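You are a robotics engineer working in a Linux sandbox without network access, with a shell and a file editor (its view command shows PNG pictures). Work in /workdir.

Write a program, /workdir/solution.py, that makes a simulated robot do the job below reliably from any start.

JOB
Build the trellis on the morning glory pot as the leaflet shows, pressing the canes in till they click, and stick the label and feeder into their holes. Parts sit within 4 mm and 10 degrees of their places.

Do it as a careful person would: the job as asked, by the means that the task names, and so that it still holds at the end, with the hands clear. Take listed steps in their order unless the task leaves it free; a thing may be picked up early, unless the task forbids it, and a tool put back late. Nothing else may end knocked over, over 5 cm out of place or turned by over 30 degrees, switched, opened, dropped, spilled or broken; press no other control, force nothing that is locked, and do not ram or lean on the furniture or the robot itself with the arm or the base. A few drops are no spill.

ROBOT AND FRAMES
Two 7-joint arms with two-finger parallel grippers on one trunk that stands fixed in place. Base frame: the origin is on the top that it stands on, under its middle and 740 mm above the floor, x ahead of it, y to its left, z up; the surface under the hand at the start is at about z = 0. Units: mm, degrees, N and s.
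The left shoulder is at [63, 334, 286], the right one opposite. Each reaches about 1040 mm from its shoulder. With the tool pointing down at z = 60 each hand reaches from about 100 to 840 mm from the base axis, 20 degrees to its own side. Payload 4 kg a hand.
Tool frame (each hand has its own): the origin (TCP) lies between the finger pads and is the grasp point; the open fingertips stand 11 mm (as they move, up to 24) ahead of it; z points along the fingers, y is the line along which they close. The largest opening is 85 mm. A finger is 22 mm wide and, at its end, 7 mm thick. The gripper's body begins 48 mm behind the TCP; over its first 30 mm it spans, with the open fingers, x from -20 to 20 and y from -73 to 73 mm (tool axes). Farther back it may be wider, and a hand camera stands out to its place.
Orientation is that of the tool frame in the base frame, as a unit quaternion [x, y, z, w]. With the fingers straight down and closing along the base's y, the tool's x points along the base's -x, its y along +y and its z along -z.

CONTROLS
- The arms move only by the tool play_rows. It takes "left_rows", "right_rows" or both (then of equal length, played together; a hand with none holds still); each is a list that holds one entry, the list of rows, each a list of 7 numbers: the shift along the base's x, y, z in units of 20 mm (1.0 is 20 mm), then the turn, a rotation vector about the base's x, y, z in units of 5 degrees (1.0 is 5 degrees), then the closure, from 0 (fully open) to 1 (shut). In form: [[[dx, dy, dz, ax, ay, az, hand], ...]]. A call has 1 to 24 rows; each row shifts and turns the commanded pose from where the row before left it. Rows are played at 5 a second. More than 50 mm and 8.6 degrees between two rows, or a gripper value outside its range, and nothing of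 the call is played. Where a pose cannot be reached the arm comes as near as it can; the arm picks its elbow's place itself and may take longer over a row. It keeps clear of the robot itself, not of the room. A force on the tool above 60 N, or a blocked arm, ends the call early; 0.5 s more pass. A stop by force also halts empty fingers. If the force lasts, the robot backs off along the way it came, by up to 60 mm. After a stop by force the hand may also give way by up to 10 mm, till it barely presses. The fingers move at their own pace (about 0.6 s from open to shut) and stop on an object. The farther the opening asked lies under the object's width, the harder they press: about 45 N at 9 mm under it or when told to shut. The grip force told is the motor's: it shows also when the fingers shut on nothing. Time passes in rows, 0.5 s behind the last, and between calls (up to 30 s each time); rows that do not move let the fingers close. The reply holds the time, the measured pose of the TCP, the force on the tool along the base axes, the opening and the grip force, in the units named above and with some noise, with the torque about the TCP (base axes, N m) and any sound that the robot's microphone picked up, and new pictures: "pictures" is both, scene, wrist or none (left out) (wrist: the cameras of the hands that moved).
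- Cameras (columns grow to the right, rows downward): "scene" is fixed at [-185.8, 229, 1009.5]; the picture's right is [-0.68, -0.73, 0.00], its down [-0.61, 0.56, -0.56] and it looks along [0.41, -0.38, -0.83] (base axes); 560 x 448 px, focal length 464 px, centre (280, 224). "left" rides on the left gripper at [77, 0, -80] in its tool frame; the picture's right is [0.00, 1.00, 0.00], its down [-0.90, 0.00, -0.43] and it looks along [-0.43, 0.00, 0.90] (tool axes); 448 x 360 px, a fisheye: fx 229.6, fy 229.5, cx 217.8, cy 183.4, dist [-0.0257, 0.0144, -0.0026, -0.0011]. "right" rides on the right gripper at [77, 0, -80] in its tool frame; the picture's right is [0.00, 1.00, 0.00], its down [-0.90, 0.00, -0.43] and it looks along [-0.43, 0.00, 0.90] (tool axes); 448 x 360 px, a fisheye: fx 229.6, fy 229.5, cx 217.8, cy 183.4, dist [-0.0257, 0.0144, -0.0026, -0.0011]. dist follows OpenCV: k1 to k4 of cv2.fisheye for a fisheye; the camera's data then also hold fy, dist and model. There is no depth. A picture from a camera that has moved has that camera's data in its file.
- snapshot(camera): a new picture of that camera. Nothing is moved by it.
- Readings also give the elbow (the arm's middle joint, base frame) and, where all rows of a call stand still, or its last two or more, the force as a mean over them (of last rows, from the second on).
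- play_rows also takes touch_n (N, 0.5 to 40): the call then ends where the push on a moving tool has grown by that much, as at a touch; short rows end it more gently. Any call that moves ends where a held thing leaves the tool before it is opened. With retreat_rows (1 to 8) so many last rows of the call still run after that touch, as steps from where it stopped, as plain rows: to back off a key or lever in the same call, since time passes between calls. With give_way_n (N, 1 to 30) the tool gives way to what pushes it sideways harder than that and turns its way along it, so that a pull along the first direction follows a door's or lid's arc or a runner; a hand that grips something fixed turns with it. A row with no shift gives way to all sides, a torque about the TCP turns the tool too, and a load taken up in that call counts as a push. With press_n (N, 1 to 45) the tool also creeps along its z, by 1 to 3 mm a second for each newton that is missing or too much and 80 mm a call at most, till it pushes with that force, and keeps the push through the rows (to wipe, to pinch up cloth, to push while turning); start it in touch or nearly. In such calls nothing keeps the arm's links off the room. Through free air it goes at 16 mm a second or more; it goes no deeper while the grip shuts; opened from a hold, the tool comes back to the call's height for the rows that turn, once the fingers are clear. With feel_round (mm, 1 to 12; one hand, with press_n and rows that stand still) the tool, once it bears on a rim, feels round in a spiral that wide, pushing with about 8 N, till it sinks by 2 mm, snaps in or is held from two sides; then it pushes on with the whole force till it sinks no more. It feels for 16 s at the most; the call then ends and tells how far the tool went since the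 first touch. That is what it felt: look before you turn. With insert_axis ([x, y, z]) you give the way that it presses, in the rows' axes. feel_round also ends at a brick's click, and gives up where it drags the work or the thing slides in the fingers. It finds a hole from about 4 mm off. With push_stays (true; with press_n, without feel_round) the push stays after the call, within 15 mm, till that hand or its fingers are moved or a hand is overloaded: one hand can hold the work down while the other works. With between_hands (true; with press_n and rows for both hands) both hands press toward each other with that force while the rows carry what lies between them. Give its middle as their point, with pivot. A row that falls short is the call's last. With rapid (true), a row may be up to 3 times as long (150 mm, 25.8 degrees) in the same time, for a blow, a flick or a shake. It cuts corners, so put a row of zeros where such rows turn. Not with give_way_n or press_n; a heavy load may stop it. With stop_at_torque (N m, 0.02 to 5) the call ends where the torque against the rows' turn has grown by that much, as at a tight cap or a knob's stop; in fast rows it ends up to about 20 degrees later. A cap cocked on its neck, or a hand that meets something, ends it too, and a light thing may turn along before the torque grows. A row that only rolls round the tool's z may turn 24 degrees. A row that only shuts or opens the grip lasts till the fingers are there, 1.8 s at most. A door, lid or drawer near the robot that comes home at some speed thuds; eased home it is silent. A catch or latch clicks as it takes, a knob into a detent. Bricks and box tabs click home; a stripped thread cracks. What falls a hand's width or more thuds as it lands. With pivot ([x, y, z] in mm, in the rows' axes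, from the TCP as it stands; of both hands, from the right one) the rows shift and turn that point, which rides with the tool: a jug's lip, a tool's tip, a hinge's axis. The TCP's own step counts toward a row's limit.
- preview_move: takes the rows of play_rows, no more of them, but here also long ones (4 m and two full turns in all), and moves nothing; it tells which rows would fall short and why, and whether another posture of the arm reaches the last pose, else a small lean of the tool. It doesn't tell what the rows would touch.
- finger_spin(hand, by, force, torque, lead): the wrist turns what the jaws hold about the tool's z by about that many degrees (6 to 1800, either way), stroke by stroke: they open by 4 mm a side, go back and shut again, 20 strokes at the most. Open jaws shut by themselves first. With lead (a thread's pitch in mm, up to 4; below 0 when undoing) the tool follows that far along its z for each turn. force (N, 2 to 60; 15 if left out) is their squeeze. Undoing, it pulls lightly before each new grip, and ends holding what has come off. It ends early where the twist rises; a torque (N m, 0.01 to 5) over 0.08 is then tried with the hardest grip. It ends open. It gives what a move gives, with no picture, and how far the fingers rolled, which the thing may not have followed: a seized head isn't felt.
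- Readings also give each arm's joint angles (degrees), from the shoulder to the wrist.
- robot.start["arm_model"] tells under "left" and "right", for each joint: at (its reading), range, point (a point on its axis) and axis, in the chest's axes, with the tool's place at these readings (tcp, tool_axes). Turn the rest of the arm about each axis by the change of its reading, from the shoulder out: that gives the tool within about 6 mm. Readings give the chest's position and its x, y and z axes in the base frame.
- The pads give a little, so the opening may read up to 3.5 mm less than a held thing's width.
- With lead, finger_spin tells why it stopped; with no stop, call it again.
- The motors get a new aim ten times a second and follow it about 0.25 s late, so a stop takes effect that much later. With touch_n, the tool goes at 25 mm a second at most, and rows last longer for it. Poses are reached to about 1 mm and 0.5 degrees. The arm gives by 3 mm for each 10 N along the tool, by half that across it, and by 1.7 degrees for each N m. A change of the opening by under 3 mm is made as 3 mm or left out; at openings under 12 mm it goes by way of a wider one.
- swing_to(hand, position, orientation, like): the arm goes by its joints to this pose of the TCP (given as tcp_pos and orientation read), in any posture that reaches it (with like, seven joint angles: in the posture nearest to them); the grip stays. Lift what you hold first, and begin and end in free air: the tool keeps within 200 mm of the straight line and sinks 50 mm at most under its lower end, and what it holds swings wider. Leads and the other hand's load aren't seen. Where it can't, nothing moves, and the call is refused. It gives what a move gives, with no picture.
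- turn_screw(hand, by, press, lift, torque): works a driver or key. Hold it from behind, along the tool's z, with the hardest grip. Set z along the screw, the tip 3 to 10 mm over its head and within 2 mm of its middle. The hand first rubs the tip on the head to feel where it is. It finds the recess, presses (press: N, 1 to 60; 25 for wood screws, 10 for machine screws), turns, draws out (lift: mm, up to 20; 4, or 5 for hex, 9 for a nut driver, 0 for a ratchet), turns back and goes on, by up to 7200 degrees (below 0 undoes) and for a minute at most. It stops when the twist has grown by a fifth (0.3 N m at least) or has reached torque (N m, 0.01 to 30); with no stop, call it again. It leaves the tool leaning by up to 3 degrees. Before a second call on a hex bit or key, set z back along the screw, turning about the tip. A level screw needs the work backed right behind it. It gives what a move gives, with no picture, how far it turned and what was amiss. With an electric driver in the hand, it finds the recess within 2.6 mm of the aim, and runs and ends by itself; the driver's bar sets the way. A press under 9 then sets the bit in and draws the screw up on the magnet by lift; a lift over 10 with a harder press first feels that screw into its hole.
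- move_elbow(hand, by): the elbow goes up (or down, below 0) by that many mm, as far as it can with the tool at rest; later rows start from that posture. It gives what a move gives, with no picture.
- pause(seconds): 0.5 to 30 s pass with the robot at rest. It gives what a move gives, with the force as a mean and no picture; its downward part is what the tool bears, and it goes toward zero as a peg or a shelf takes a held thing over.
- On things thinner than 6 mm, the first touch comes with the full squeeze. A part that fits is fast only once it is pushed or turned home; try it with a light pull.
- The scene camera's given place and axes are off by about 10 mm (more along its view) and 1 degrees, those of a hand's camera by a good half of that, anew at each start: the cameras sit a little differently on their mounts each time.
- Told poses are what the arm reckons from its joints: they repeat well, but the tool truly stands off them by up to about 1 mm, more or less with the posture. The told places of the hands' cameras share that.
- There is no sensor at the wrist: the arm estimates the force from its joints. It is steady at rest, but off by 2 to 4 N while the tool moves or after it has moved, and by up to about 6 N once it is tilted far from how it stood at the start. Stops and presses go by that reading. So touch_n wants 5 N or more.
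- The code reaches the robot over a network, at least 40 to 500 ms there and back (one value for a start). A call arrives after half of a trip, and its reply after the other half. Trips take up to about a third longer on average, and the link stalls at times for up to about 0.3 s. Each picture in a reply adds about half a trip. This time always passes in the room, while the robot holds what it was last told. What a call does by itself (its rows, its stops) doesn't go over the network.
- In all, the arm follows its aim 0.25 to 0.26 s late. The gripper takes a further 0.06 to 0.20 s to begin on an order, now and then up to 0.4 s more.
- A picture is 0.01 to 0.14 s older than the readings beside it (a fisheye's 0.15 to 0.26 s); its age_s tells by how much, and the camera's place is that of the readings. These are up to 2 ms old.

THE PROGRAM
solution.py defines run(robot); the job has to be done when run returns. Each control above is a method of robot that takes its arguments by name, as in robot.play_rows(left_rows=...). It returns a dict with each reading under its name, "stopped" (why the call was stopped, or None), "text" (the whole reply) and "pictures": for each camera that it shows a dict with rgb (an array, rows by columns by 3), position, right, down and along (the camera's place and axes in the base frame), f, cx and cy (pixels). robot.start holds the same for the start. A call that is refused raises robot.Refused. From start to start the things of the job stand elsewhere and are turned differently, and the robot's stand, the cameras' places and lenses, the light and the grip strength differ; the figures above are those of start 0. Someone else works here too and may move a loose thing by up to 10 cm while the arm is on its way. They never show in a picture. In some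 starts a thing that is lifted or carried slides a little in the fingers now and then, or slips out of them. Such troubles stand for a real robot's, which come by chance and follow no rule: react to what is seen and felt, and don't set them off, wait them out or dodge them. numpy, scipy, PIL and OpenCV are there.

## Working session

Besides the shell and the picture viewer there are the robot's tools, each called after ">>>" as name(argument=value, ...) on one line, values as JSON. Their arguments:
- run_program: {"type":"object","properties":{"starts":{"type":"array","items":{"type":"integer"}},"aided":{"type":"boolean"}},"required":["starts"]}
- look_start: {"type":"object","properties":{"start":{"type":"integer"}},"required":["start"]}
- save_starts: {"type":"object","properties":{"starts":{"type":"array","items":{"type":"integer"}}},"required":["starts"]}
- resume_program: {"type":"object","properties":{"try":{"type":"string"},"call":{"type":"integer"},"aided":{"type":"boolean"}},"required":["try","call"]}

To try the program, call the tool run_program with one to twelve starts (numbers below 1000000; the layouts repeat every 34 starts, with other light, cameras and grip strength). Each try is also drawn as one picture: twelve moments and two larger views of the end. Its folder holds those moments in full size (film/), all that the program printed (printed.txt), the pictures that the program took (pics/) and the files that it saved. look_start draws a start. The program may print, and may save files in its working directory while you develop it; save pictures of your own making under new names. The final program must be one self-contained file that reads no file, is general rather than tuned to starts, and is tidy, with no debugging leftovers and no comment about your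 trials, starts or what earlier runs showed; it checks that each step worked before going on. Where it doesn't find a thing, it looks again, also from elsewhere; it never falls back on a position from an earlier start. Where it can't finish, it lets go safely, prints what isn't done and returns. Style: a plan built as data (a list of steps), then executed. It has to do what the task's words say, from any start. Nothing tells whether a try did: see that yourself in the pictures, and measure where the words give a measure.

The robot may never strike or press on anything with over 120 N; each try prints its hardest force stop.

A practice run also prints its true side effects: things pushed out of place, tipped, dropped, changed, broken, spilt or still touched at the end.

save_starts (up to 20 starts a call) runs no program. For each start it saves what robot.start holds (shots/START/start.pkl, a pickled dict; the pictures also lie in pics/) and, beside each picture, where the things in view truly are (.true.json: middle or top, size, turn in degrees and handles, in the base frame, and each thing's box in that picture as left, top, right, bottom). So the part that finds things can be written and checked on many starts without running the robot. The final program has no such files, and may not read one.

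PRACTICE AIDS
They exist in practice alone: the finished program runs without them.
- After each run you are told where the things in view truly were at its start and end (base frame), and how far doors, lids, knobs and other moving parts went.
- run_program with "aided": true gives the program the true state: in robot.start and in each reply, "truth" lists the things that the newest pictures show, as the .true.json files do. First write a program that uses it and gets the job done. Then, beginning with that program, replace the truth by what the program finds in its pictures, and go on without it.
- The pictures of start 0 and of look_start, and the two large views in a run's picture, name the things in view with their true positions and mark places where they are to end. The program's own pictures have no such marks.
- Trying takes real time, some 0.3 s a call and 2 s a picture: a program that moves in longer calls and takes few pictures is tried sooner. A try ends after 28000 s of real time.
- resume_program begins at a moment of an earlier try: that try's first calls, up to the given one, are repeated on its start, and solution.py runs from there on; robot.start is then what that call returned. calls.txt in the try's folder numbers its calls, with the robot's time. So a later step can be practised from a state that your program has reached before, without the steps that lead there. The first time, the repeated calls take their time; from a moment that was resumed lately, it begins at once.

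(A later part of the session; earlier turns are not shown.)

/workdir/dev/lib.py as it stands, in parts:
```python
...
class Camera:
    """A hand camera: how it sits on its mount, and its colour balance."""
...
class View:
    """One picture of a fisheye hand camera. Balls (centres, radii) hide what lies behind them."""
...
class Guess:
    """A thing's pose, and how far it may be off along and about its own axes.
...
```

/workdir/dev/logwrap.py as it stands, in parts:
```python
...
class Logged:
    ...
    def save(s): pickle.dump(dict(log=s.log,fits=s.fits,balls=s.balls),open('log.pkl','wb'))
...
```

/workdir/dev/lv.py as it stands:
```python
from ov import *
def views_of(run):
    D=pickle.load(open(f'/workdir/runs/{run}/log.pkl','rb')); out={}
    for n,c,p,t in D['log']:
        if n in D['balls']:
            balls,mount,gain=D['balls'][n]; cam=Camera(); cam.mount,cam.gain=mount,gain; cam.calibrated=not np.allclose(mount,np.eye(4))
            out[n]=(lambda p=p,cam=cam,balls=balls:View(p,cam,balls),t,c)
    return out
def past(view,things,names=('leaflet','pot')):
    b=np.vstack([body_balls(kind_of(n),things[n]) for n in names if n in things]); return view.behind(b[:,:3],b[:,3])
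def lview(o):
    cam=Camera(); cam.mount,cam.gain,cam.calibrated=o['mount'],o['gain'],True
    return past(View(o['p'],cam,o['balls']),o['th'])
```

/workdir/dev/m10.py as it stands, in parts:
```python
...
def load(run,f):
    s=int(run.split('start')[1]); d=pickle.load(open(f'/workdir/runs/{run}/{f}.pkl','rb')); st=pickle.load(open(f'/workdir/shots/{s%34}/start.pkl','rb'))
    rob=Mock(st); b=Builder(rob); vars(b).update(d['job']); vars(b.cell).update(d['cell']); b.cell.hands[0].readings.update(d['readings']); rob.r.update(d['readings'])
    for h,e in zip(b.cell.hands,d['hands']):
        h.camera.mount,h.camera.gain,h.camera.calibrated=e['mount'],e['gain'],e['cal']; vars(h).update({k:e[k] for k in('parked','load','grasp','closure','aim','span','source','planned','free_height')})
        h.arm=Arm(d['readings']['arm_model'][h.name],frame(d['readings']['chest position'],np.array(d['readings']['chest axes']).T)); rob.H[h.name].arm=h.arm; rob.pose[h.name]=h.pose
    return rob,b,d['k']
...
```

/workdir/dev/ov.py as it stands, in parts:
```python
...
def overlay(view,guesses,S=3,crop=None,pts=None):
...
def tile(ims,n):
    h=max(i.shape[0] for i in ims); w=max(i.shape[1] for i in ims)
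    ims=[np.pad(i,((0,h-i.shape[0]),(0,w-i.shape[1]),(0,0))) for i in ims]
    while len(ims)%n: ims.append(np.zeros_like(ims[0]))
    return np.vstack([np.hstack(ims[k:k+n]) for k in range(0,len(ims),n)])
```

```bash
cd /workdir && grep -E "calibrate" runs/037_start17/printed.txt | cut -c1-170; grep -h "calibrate" runs/03[567]_*/printed.txt | sed -E 's/.*sup ([^ ]*) .*/\1/' | awk -F/ '{print $NF}' | sort | uniq -c | head -12 | xargs; awk '/^=== step 3/{p=1} /^=== step 7/{p=0} p' runs/037_start13/printed.txt | cut -c1-200 | tail -42
```

```text
  fit0 calibrate pot sup .93/.47/.10/.07 v375 moved [ 9.55  8.24 -0.45  0.   -0.    1.59] at [ 398.42 -213.54  105.55] err [-6.58 -3.54 -0.45] yaw 1.1/-90.0 tilt 0.0/0
  fit1 calibrate pot sup .33/.28/.21/.19 v241 moved [-5.74  2.07  0.01 -0.   -0.    0.06] at [ 412.36 -213.27  106.01] err [ 7.36 -3.27  0.01] yaw -0.3/-90.0 tilt 0.0/0
  fit2 calibrate pot sup .90/.65/.24/.12 v460 moved [15.08  3.81  0.15 -0.    0.   -0.1 ] at [ 401.33 -210.24  106.15] err [-3.67 -0.24  0.15] yaw -1.1/-90.0 tilt 0.0/0
  fit3 calibrate pot sup .99/.95/.89/.88 v891 moved [ -5.01 -17.39   0.04  -0.     0.     0.76] at [ 404.18 -209.16  106.04] err [-0.82  0.84  0.04] yaw -0.2/-90.0 tilt 0
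  fit4 calibrate pot sup .97/.97/.87/.85 v878 moved [ 0.76 -2.47  0.05 -0.   -0.    0.05] at [ 404.93 -211.63  106.05] err [-0.07 -1.63  0.05] yaw -0.2/-90.0 tilt 0.0/0
1 .07 1 .12 1 .19 1 .78 2 .80 7 .82 1 .83 8 .84 8 .85 3 .86 5 .87 2 .88
   #230 snap left
  fit19 refine cane sup 1/.91 v191 moved [ 1.87 -0.45  2.56  0.12  0.34  0.  ] at [268.15  42.53  19.3 ] err [ 0.15 -1.47  2.3 ] yaw 78.0/-12.0 tilt 89.6/90
  fit20 refine cane sup .82/.77 v159 moved [ 2.11  0.82  1.54  0.12 -0.17 -0.  ] at [268.8   46.58  18.31] err [0.8  2.58 1.31] yaw 78.0/-12.0 tilt 90.2/90
  fit21 refine cane sup 1/.91 v191 moved [ 1.87 -0.45  2.56  0.12  0.34  0.  ] at [268.15  42.53  19.3 ] err [ 0.15 -1.47  2.3 ] yaw 78.0/-12.0 tilt 89.6/90
  fit22 refine cane sup .82/.77 v159 moved [ 2.11  0.82  1.54  0.12 -0.17 -0.  ] at [268.8   46.58  18.31] err [0.8  2.58 1.31] yaw 78.0/-12.0 tilt 90.2/90
   #231 t517.4 play_ l  p[255.5, -14.4, 72.8] F[1.2, -0.3, 1.0] w30.0/0.0 
   #232 t518.4 play_ l  p[255.8, -14.5, 73.0] F[1.2, -0.3, 1.0] w30.0/0.0 
   #233 t520.6 play_ l {'touch_n': 8.0} p[256.1, -14.5, 47.5] F[0.1, 0.7, 2.1] w30.0/0.1 ['stopped in row 8 (left hand): the force on the tool changed by as much as was asked; the commanded pose now l
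   #234 t522.0 play_ l  p[256.6, -14.7, 72.6] F[0.6, 0.5, -1.8] w30.0/0.0 
   #235 t523.4 play_ l  p[256.5, -14.7, 72.3] F[0.6, 0.4, -1.7] w20.0/0.1 
   #236 t526.0 play_ l {'touch_n': 8.0} p[256.8, -14.4, 41.6] F[0.6, 1.1, 0.6] w20.0/0.1 ['stopped in row 8 (left hand): the force on the tool changed by as much as was asked; the commanded pose now l
   #237 t527.4 play_ l  p[256.3, -14.6, 42.3] F[-0.4, 1.2, 2.3] w9.6/48.5 
   #238 t529.2 play_ l  p[256.2, -14.6, 81.4] F[0.0, -0.4, -1.7] w9.6/49.1 
   #239 t530.8 play_ l  p[255.6, -14.5, 162.0] F[0.9, -0.2, -2.6] w9.6/48.4 
   #243 t542.7 play_ l {'touch_n': 8.0} p[422.1, -305.8, 328.6] F[3.2, 1.4, 2.1] w9.6/49.2 
   #244 t544.3 play_ r  p[224.9, -615.9, 540.4] F[-0.2, 0.1, -1.6] w85.2/0.1 
   #248 snap right
   #252 snap right
  fit23 present pot sup .88/.76 v394 moved [ 0.76  2.65  0.16  0.    0.   -0.17] at [ 355.89 -259.    106.16] err [0.89 1.   0.16] yaw -0.1/-90.0 tilt 0.0/0
  fit24 measure pot sup .89/.76 v395 moved [ 0.03 -0.    0.24  0.    0.    0.01] at [ 355.92 -259.    106.24] err [0.92 1.   0.24] yaw -0.1/-90.0 tilt 0.0/0
  fit24 measure cane sup .95/.82 v98 moved [ 0.08  1.28 -0.69  0.54 -0.53  0.  ] at [ 421.71 -329.46  269.84] err [0.71 0.54 0.84] yaw 90.0/-66.0 tilt 1.0/1
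   #253 t559.5 play_ l  p[422.0, -301.3, 324.0] F[3.9, -0.3, 1.9] w9.6/49.0 
   #254 t560.5 play_ l  p[421.9, -301.5, 320.3] F[2.8, 0.6, 2.2] w9.6/48.3 
   #255 t561.5 play_ l  p[422.7, -300.8, 318.2] F[2.4, 0.7, 0.6] w9.6/48.9 
   #256 t562.5 play_ l  p[421.4, -301.8, 316.4] F[3.0, 0.8, 2.4] w9.6/48.9 
   #258 t566.5 play_ l {'touch_n': 8.0} p[422.0, -301.3, 302.2] F[2.9, 0.7, 0.8] w9.6/48.8 
   #259 t568.3 play_ l {'touch_n': 8.0} p[422.2, -301.4, 283.3] F[3.4, 1.2, 6.0] w9.6/48.8 
   #260 t569.7 play_ l  p[422.1, -301.9, 283.2] F[3.0, 1.7, 7.4] w9.6/49.7 
   #261 t571.1 play_ l  p[421.9, -302.3, 283.1] F[2.4, 2.2, 9.5] w9.6/49.0 
   #262 t572.5 play_ l  p[421.7, -301.8, 283.0] F[2.2, 2.1, 11.4] w9.6/49.0 
   #263 t573.9 play_ l  p[421.2, -303.0, 282.9] F[2.5, 2.0, 13.2] w9.6/48.8 
   #264 t575.2 play_ l  p[421.7, -302.0, 281.7] F[3.5, 2.3, 14.6] w9.6/49.2 ['heard: snap']
   #265 t576.4 play_ l  p[422.0, -300.9, 280.7] F[3.5, 1.8, 0.7] w0.0/38.7 ['stopped in row 1 (left hand): the held thing left the tool; the commanded pose is now the measured one']
press cane 1 into its socket: stopped in row 1 (left hand): the held thing left the tool; the commanded pose is now the measured one
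--- trouble265
   #267 t579.1 play_ l  p[422.0, -300.7, 280.6] F[2.5, 0.0, 0.6] w30.0/0.1 
   #268 t580.0 play_ l  p[422.2, -300.4, 284.6] F[3.1, 0.5, 0.7] w30.0/0.1 
   #269 t584.0 play_ l {'touch_n': 8.0} p[422.7, -300.6, 361.9] F[2.9, 1.5, -1.0] w30.0/0.1 
press cane 1 into its socket: no hand can get a view
--- trouble276
press cane 1 into its socket: no hand can get a view
--- trouble278
```

```bash
cd /workdir/dev && export OMP_NUM_THREADS=1 OPENBLAS_NUM_THREADS=1 && cat >> lv.py <<'E'
def fit_views(run,no):
    D=pickle.load(open(f'/workdir/runs/{run}/log.pkl','rb')); P={n:p for n,c,p,t in D['log']}; n,fn,vs,gs=D['fits'][no]; V=[]
    for m,mount,gain in vs:
        cam=Camera(); cam.mount,cam.gain,cam.calibrated=mount,D['balls'][m][2],True; V.append(View(P[m],cam,D['balls'][m][0]))
    return V,[Guess(k,a,d,h) for k,b,a,d,h in gs],[Guess(k,b,d,h) for k,b,a,d,h in gs]
E
cat > x_i.py <<'E'
from lv import *
V,G,_=fit_views(sys.argv[1],int(sys.argv[2])); save('/workdir/v/a.png',tile([overlay(v,G,2,(560,480)) for v in V],2 if len(V)>3 else 3))
E
python3 x_i.py 037_start17 1
```

```text
(no output)
```

View /workdir/v/a.png

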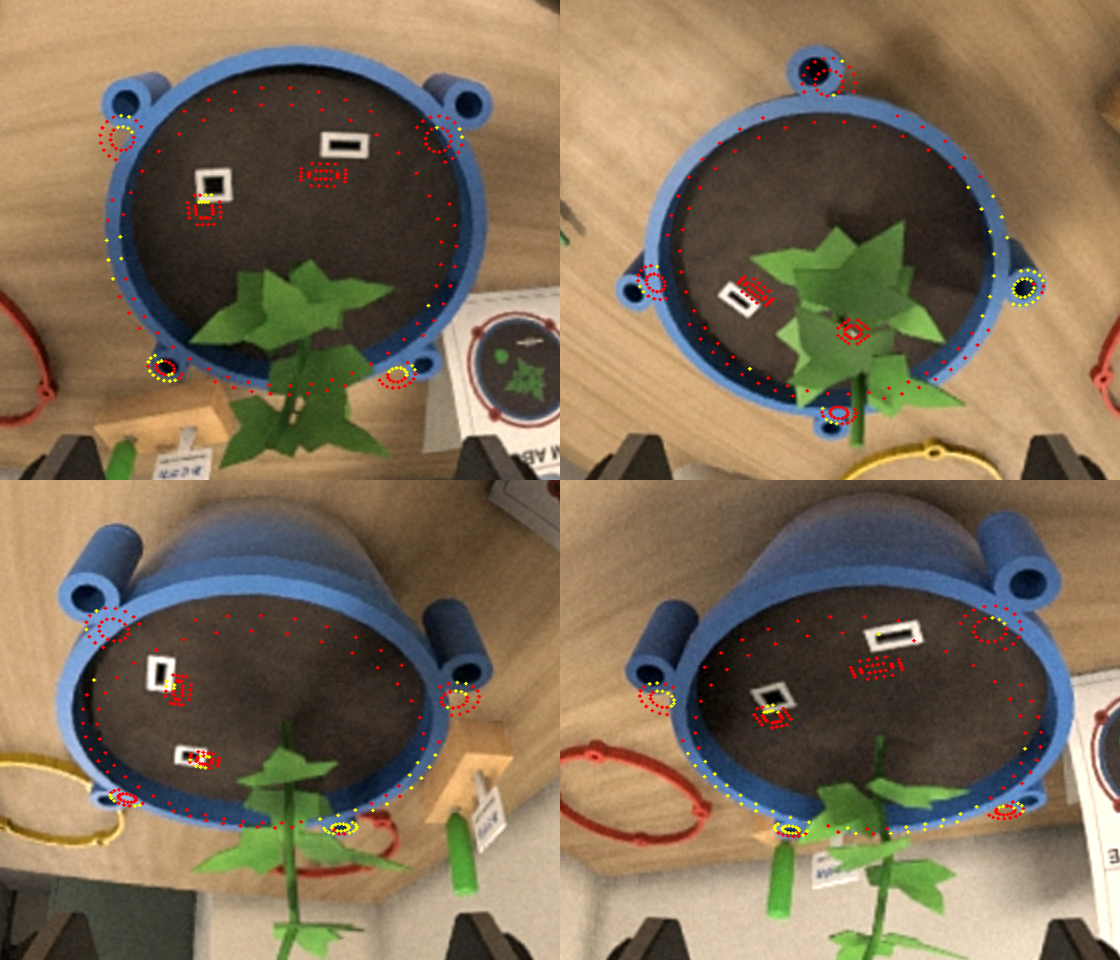

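```bash
cd /workdir; wc -l src/*.py; cat src/a_head.py src/b_arm.py
```

```text
   92 src/a_head.py
  259 src/b_arm.py
  314 src/c_vision.py
  136 src/d_find.py
  132 src/e_hand.py
  231 src/f_cell.py
  466 src/g_job.py
 1630 total
"""Builds the morning glory trellis: label, feeder, four canes, yellow hoop, red hoop.

Poses are 4 x 4 matrices in the base frame; lengths are in mm, angles in degrees.
"""
import copy
import itertools
from contextlib import suppress
from dataclasses import dataclass, replace
from functools import reduce

import cv2
import numpy as np
from scipy.sparse import csr_matrix
from scipy.sparse.csgraph import dijkstra
from scipy.spatial.transform import Rotation

X, Y, Z = np.eye(3)


class Trouble(Exception):
    """Something did not go as meant; the step may be tried again."""


class NoWay(Trouble):
    """A move was refused or found no free path; nothing has moved."""


# ---------------------------------------------------------------- geometry

def unit(v):
    return v / (np.linalg.norm(v, axis=-1, keepdims=True) + 1e-12)


def frame(place=(0, 0, 0), axes=np.eye(3)):
    pose = np.eye(4)
    pose[:3, :3], pose[:3, 3] = axes, place
    return pose


def shift(x=0.0, y=0.0, z=0.0):
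    return frame((x, y, z))


def turn(axis, angle):
    return frame(axes=Rotation.from_rotvec(axis * angle, degrees=True).as_matrix())


def nudge(six):
    """The pose given by a shift and a rotation vector."""
    return frame(six[:3], cv2.Rodrigues(np.radians(six[3:6]))[0])


def inverse(pose):
    return frame(-pose[:3, 3] @ pose[:3, :3], pose[:3, :3].T)


def carry(pose, points):
    return np.asarray(points, float) @ pose[:3, :3].T + pose[:3, 3]


def raised(pose, by):
    return shift(z=by) @ pose


def heading(v):
    return np.degrees(np.arctan2(v[1], v[0]))


def angle_between(a, b):
    return np.degrees(np.arccos(np.clip(unit(a) @ unit(b), -1, 1)))


def step_between(a, b):
    """Shift and rotation vector, in base axes, that lead from pose a to pose b."""
    spin = Rotation.from_matrix(b[:3, :3] @ a[:3, :3].T).as_rotvec(degrees=True)
    return np.r_[b[:3, 3] - a[:3, 3], spin]


def stepped(pose, step):
    return frame(pose[:3, 3] + step[:3], nudge(step)[:3, :3] @ pose[:3, :3])


def apart(a, b):
    """Distance and angle between two poses."""
    return np.linalg.norm(step_between(a, b).reshape(2, 3), axis=1)


def direction(azimuth, elevation):
    a, e = np.radians([azimuth, elevation])
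    return np.array([np.cos(a) * np.cos(e), np.sin(a) * np.cos(e), np.sin(e)])


# ---------------------------------------------------------------- arm model and path planning

JOINT_LIMIT = np.array([160, 115, 160, 138, 160, 110, 152.0])
LEAST_ELBOW_BEND = 14
JOINT_WEIGHT = np.array([1, 1, 0.7, 0.8, 0.4, 0.5, 0.25])
SWING_MARGINS = (25, 25, 18, 12, 12)    # room left round a swing; less if no way is found
RANDOM = np.random.default_rng(0)


def spin_about(axis, angles):
    """Rotation matrices about one axis, for an array of angles in radians."""
    k = np.cross(np.eye(3), axis)
    return (np.eye(3) + np.sin(angles)[:, None, None] * k
            + (1 - np.cos(angles))[:, None, None] * (k @ k))


def zyz(matrices):
    """Both sets of z-y-z Euler angles of each rotation matrix."""
    m = matrices
    first = np.stack([np.arctan2(m[:, 1, 2], m[:, 0, 2]), np.arccos(np.clip(m[:, 2, 2], -1, 1)),
                      np.arctan2(m[:, 2, 1], -m[:, 2, 0])], 1)
    return first, first * [1, -1, 1] + [np.pi, 0, np.pi]


def gripper_balls(opening):
    """Balls (x, y, z, radius) that cover the hand, in the tool frame."""
    wide, ahead = opening / 85, 13 * np.sqrt(max(0, 1 - (opening / 85) ** 2))
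    pad = opening / 2 + 4
    balls = [(0, 0, z, 45) for z in (-145, -185, -225, -265)]
    balls += [(0, 0, -110, 41), (0, 0, -75, 27), (85, 0, -98, 26), (55, 0, -115, 20)]
    for side in (1, -1):
        balls += [(side * 5.5, s * pad, ahead + z, 6) for s in (1, -1) for z in (5, -6, -17)]
        balls += [(0, side * (pad + 9), ahead - 38, 17),
                  (0, side * (38 + 20 * wide), -47 - 17 * wide, 16),
                  (0, side * (50 + 8 * wide), -66 - 20 * wide, 16)]
    return np.array(balls, float)


class Arm:
    """Kinematics of one arm, worked out for many postures at once."""

    def __init__(self, model, chest):
        self.points, self.axes = carry(chest, model["point"]), unit(np.array(model["axis"]) @ chest[:3, :3].T)
        tool = Rotation.from_matrix(np.array(model["tool_axes"]).T).as_matrix()
        self.tool = chest @ frame(model["tcp"], tool)
        tools, points, axes = self.chain(-np.array([model["at"]]))
        self.tool, self.points, self.axes = tools[0], points[0], axes[0]
        up, across = self.axes[0] * np.sign(self.axes[0, 2]), self.axes[1]
        self.upright = np.column_stack([np.cross(across, up), across, up])
        self.signs = np.sign((self.axes * np.array([up, across] * 3 + [up])).sum(1))
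        self.shoulder = self.points[0] + up * ((self.points[1] - self.points[0]) @ up)
        self.lengths = np.diff(np.vstack([self.points[[1, 3, 5]], self.tool[:3, 3]]) @ up)

    def chain(self, q):
        """Tool poses, joint points and joint axes."""
        axes, origin = np.tile(np.eye(3), (len(q), 1, 1)), np.zeros((len(q), 3))
        points, joint_axes = [], []
        for point, axis, angles in zip(self.points, self.axes, np.radians(q).T):
            points.append(axes @ point + origin)
            joint_axes.append(axes @ axis)
            axes = axes @ spin_about(axis, angles)
            origin = points[-1] - axes @ point
        tools = np.tile(np.eye(4), (len(q), 1, 1))
        tools[:, :3, :3], tools[:, :3, 3] = axes, origin
        return tools @ self.tool, np.stack(points, 1), np.stack(joint_axes, 1)

    def follow(self, q, goals, rounds=2):
        """Least joint motion toward the goal poses, as the robot makes it; also what is left."""
        for _ in range(rounds + 1):
            tools, points, axes = self.chain(q)
            spin = 0.5 * np.cross(tools[:, :3, :3], goals[:, :3, :3], axis=1).sum(2)
            error = np.hstack([(goals[:, :3, 3] - tools[:, :3, 3]) / 1000, spin])
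            jac = np.concatenate([np.cross(axes, tools[:, None, :3, 3] - points) / 1000, axes], 2)
            normal = jac.transpose(0, 2, 1) @ jac + 1e-5 * np.eye(6)
            q = q + np.degrees(jac @ np.linalg.solve(normal, error[..., None]))[..., 0]
        return q, np.linalg.norm(error, axis=1) * 1000

    def postures(self, goals, swivels):
        """Postures that reach the goals: goal number, elbow swivel and joint angles of each."""
        which = np.repeat(np.arange(len(goals)), len(swivels))
        swivel = np.tile(swivels, len(goals))
        upper, fore, hand = self.lengths
        reach = goals[which, :3, 3] - hand * goals[which, :3, 2] - self.shoulder
        far, ahead = np.linalg.norm(reach, axis=1), unit(reach)
        along = np.clip((far ** 2 + upper ** 2 - fore ** 2) / (2 * far * upper), -1, 0.999)
        side = unit(np.cross(Z, ahead))
        s = np.radians(swivel)[:, None]
        out = np.cos(s) * np.cross(ahead, side) + np.sin(s) * side
        arm_z = along[:, None] * ahead + np.sqrt(1 - along ** 2)[:, None] * out
        arm_y = self.signs[3] * np.cross(out, ahead)
        arm = np.stack([np.cross(arm_y, arm_z), arm_y, arm_z], 2)
        bend = self.signs[3] * np.arccos(np.clip((far ** 2 - upper ** 2 - fore ** 2) / (2 * upper * fore), -1, 1))
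        wrist = ((arm @ spin_about(Y, bend)).transpose(0, 2, 1) @ goals[which, :3, :3]
                 @ self.tool[:3, :3].T @ self.upright)
        q = np.vstack([np.column_stack([a, bend, b]) for a in zyz(self.upright.T @ arm) for b in zyz(wrist)])
        q = (np.degrees(q) * self.signs + 180) % 360 - 180
        which, swivel = np.tile(which, 4), np.tile(swivel, 4)
        keep = self.slack(q) > -8
        q, left = self.follow(q[keep], goals[which[keep]], 4)
        good = (left < 0.5) & (self.slack(q) > 0)
        return which[keep][good], swivel[keep][good], q[good]

    @staticmethod
    def slack(q):
        """How many degrees the postures stay off the joint limits."""
        return np.minimum((JOINT_LIMIT - np.abs(q)).min(1), q[:, 3] - LEAST_ELBOW_BEND)

    def balls(self, q, hand_balls):
        """Centres and radii of balls that cover upper arm (5), elbow and forearm (9) and hand."""
        tools, points, axes = self.chain(q)
        shoulder, elbow, wrist = points[:, 1], points[:, 3], points[:, 5]
        links = ([shoulder + f * (elbow - shoulder) for f in (0.25, 0.4, 0.55, 0.7, 0.85)]
                 + [elbow + s * axes[:, 3] for s in (28, -28)]
                 + [elbow + f * (wrist - elbow) for f in (0.17, 0.33, 0.5, 0.67, 0.83)]
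                 + [wrist + s * axes[:, 5] for s in (24, -24)])
        hand = hand_balls[:, :3] @ tools[:, :3, :3].transpose(0, 2, 1) + tools[:, None, :3, 3]
        radii = np.r_[[54] * 5, [50] * 2, [48] * 5, [44] * 2, hand_balls[:, 3]]
        return np.concatenate([np.stack(links, 1), hand], 1), radii


def block(pose, top, half=(0, 0), radius=0):
    """An obstacle that stands on the table: an upright box with rounded corners."""
    return (pose[0, 3], pose[1, 3], np.radians(heading(pose[:2, 0])), *half, radius, top)


def ball_gap(a, a_radii, b, b_radii):
    squares = (a ** 2).sum(-1)[..., None] + (b ** 2).sum(-1)[..., None, :] - 2 * a @ np.swapaxes(b, -1, -2)
    return (np.sqrt(np.maximum(squares, 0)) - a_radii[:, None] - b_radii).min((-1, -2))


@dataclass
class Space:
    """What one arm has to keep clear of."""
    arm: Arm
    hand_balls: np.ndarray
    blocks: list
    walls: tuple
    floor: float
    other_arm: tuple = None
    room: np.ndarray = None     # points that are better left free

    def gaps(self, centres):
        """Distance of points from the blocks, the walls and the floor."""
        x, y, z = np.moveaxis(centres, -1, 0)
        gap = np.minimum(np.minimum(self.walls[0] - x, y - self.walls[1]), z - self.floor)
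        for bx, by, yaw, half_x, half_y, radius, top in self.blocks:
            c, s = np.cos(yaw), np.sin(yaw)
            u = np.maximum(np.abs(c * (x - bx) + s * (y - by)) - half_x, 0)
            v = np.maximum(np.abs(c * (y - by) - s * (x - bx)) - half_y, 0)
            beside, above = np.hypot(u, v) - radius, z - top
            outside = np.hypot(np.maximum(beside, 0), np.maximum(above, 0))
            gap = np.minimum(gap, outside + np.minimum(np.maximum(beside, above), 0))
        return gap

    def clearance(self, q):
        """Least distance of each posture from anything: (arm links, hand)."""
        centres, radii = self.arm.balls(q, self.hand_balls)
        gaps = self.gaps(centres) - radii
        column = self.arm.shoulder - np.outer([0, 70, 140, 210], Z)
        links = np.minimum(gaps[:, :14].min(1), ball_gap(centres[:, 9:], radii[9:], column, np.full(4, 60)))
        links = np.minimum(links, ball_gap(centres[:, 14:], radii[14:], centres[:, :9], radii[:9]) + 15)
        if self.other_arm is not None:
            links = np.minimum(links, ball_gap(centres, radii, *self.other_arm))
        return links, gaps[:, 14:].min(1)

    def rank(self, options, now, least=0.0):
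        """Rates ways of making straight moves through poses. Options are (cost, poses).

        Returns (cost, option number, first posture) of all that work, the best first.
        """
        paths = np.array([poses for _, poses in options])
        swivels = np.arange(-75, 76, 15.0)
        which, swivel, first = self.arm.postures(paths[:, 0], swivels)
        if len(paths) == 1 and np.abs(step_between(self.arm.chain(now[None])[0][0], paths[0, 0])).max() < 3:
            which, swivel, first = np.r_[which, 0], np.r_[swivel, 0], np.vstack([first, now])
        cost = (np.array([c for c, _ in options])[which] + 0.004 * swivel ** 2
                + 0.08 * np.linalg.norm((first - now) * JOINT_WEIGHT, axis=1))
        stages = [paths[:, 0]]
        for a, b in zip(paths.transpose(1, 0, 2, 3), paths.transpose(1, 0, 2, 3)[1:]):
            count = int(np.linalg.norm(b[:, :3, 3] - a[:, :3, 3], axis=1).max() // 25) + 1
            stages += [a + (b - a) * k / count for k in range(1, count + 1)]
        q, worst = first, np.zeros(len(first))
        for goals in stages:
            if not len(q):
                return []
            moved, left = self.arm.follow(q, goals[which])
            (links, hand), slack = self.clearance(moved), self.arm.slack(moved)
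            worst = np.maximum(worst, 0.6 * np.maximum(60 - links, 0) + 1.5 * np.maximum(12 - hand, 0)
                               + 0.8 * np.maximum(18 - slack, 0) + np.maximum(20 - np.abs(moved[:, 5]), 0))
            keep = ((left < 1) & (links > least + 12) & (hand > least) & (slack > 0)
                    & (np.abs(moved - q).max(1) < 15))
            which, cost, worst, first, q = which[keep], cost[keep], worst[keep], first[keep], moved[keep]
        cost = cost + worst
        if self.room is not None and len(q):
            centres, radii = self.arm.balls(q, self.hand_balls)
            cost += 0.4 * np.maximum(200 - ball_gap(centres, radii, self.room, np.zeros(len(self.room))), 0)
        return [(cost[i], which[i], first[i]) for i in np.argsort(cost)]

    def route(self, start, goals, costs, margin):
        """The best of the goal postures that can be reached, and the postures on the way; or None.

        Between these the joints can turn evenly without anything being touched.
        """
        def gap(q):
            return np.minimum(*self.clearance(q))

        ends = np.vstack([start, goals])
        end_gaps = np.minimum(gap(ends) - 2, margin)

        def free(q):
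            off = np.abs((q[:, None] - ends) * JOINT_WEIGHT).sum(2)
            return gap(q) >= np.minimum((end_gaps + 0.5 * off).min(1), margin)

        def free_between(a, b):
            q = np.linspace(a, b, int(np.abs((b - a) * JOINT_WEIGHT).sum() / 1.5) + 2)
            return free(q[::8]).all() and free(q).all()

        if free_between(start, goals[0]):
            return 0, [goals[0]]
        nodes, q = [ends], ends
        for level in range(1, 9):
            tools = self.arm.chain(q)[0]
            tools[:, :3, 3] += 25 * Z - 15 * tools[:, :3, 2]
            q = self.arm.follow(q, tools)[0]
            nodes += [q] if level in (2, 5, 8) else [q[:1]]
        nodes = np.vstack(nodes)
        share = RANDOM.uniform(size=(900, 1))
        nodes = np.vstack([nodes, start + RANDOM.normal(size=(60, 7)) * 6 / JOINT_WEIGHT,
                           share * q[0] + (1 - share) * nodes[RANDOM.integers(len(nodes), size=900)]
                           + RANDOM.normal(size=(900, 7)) * RANDOM.uniform(3, 35, (900, 1))])
        keep = (self.arm.slack(nodes) > 0) & free(nodes)
        keep[:len(ends)] = True
        nodes = nodes[keep][:360]
        far = np.linalg.norm((nodes[:, None] - nodes) * JOINT_WEIGHT, axis=2)
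        linked = far <= np.sort(far, 1)[:, [min(14, len(far) - 1)]]
        linked[0, :len(ends)] = True
        length = csr_matrix((linked | linked.T) * (0.06 * far + 1))
        checked = set()
        for _ in range(500):
            total, before = dijkstra(length, indices=0, return_predecessors=True)
            path = [1 + np.argmin(total[1:len(ends)] + costs)]
            if not np.isfinite(total[path[0]]):
                break
            while path[-1] != 0:
                path.append(before[path[-1]])
            for a, b in zip(path, path[1:]):
                if (a, b) not in checked and not free_between(nodes[a], nodes[b]):
                    length[a, b] = length[b, a] = np.inf
                    break
                checked.add((a, b))
            else:
                way = [0]
                while way[-1] != path[0]:
                    ahead = path[:path.index(way[-1])]
                    way.append(next(n for n in ahead if n == ahead[-1] or free_between(nodes[way[-1]], nodes[n])))
                return path[0] - 1, list(nodes[way[1:]])
        return None
```

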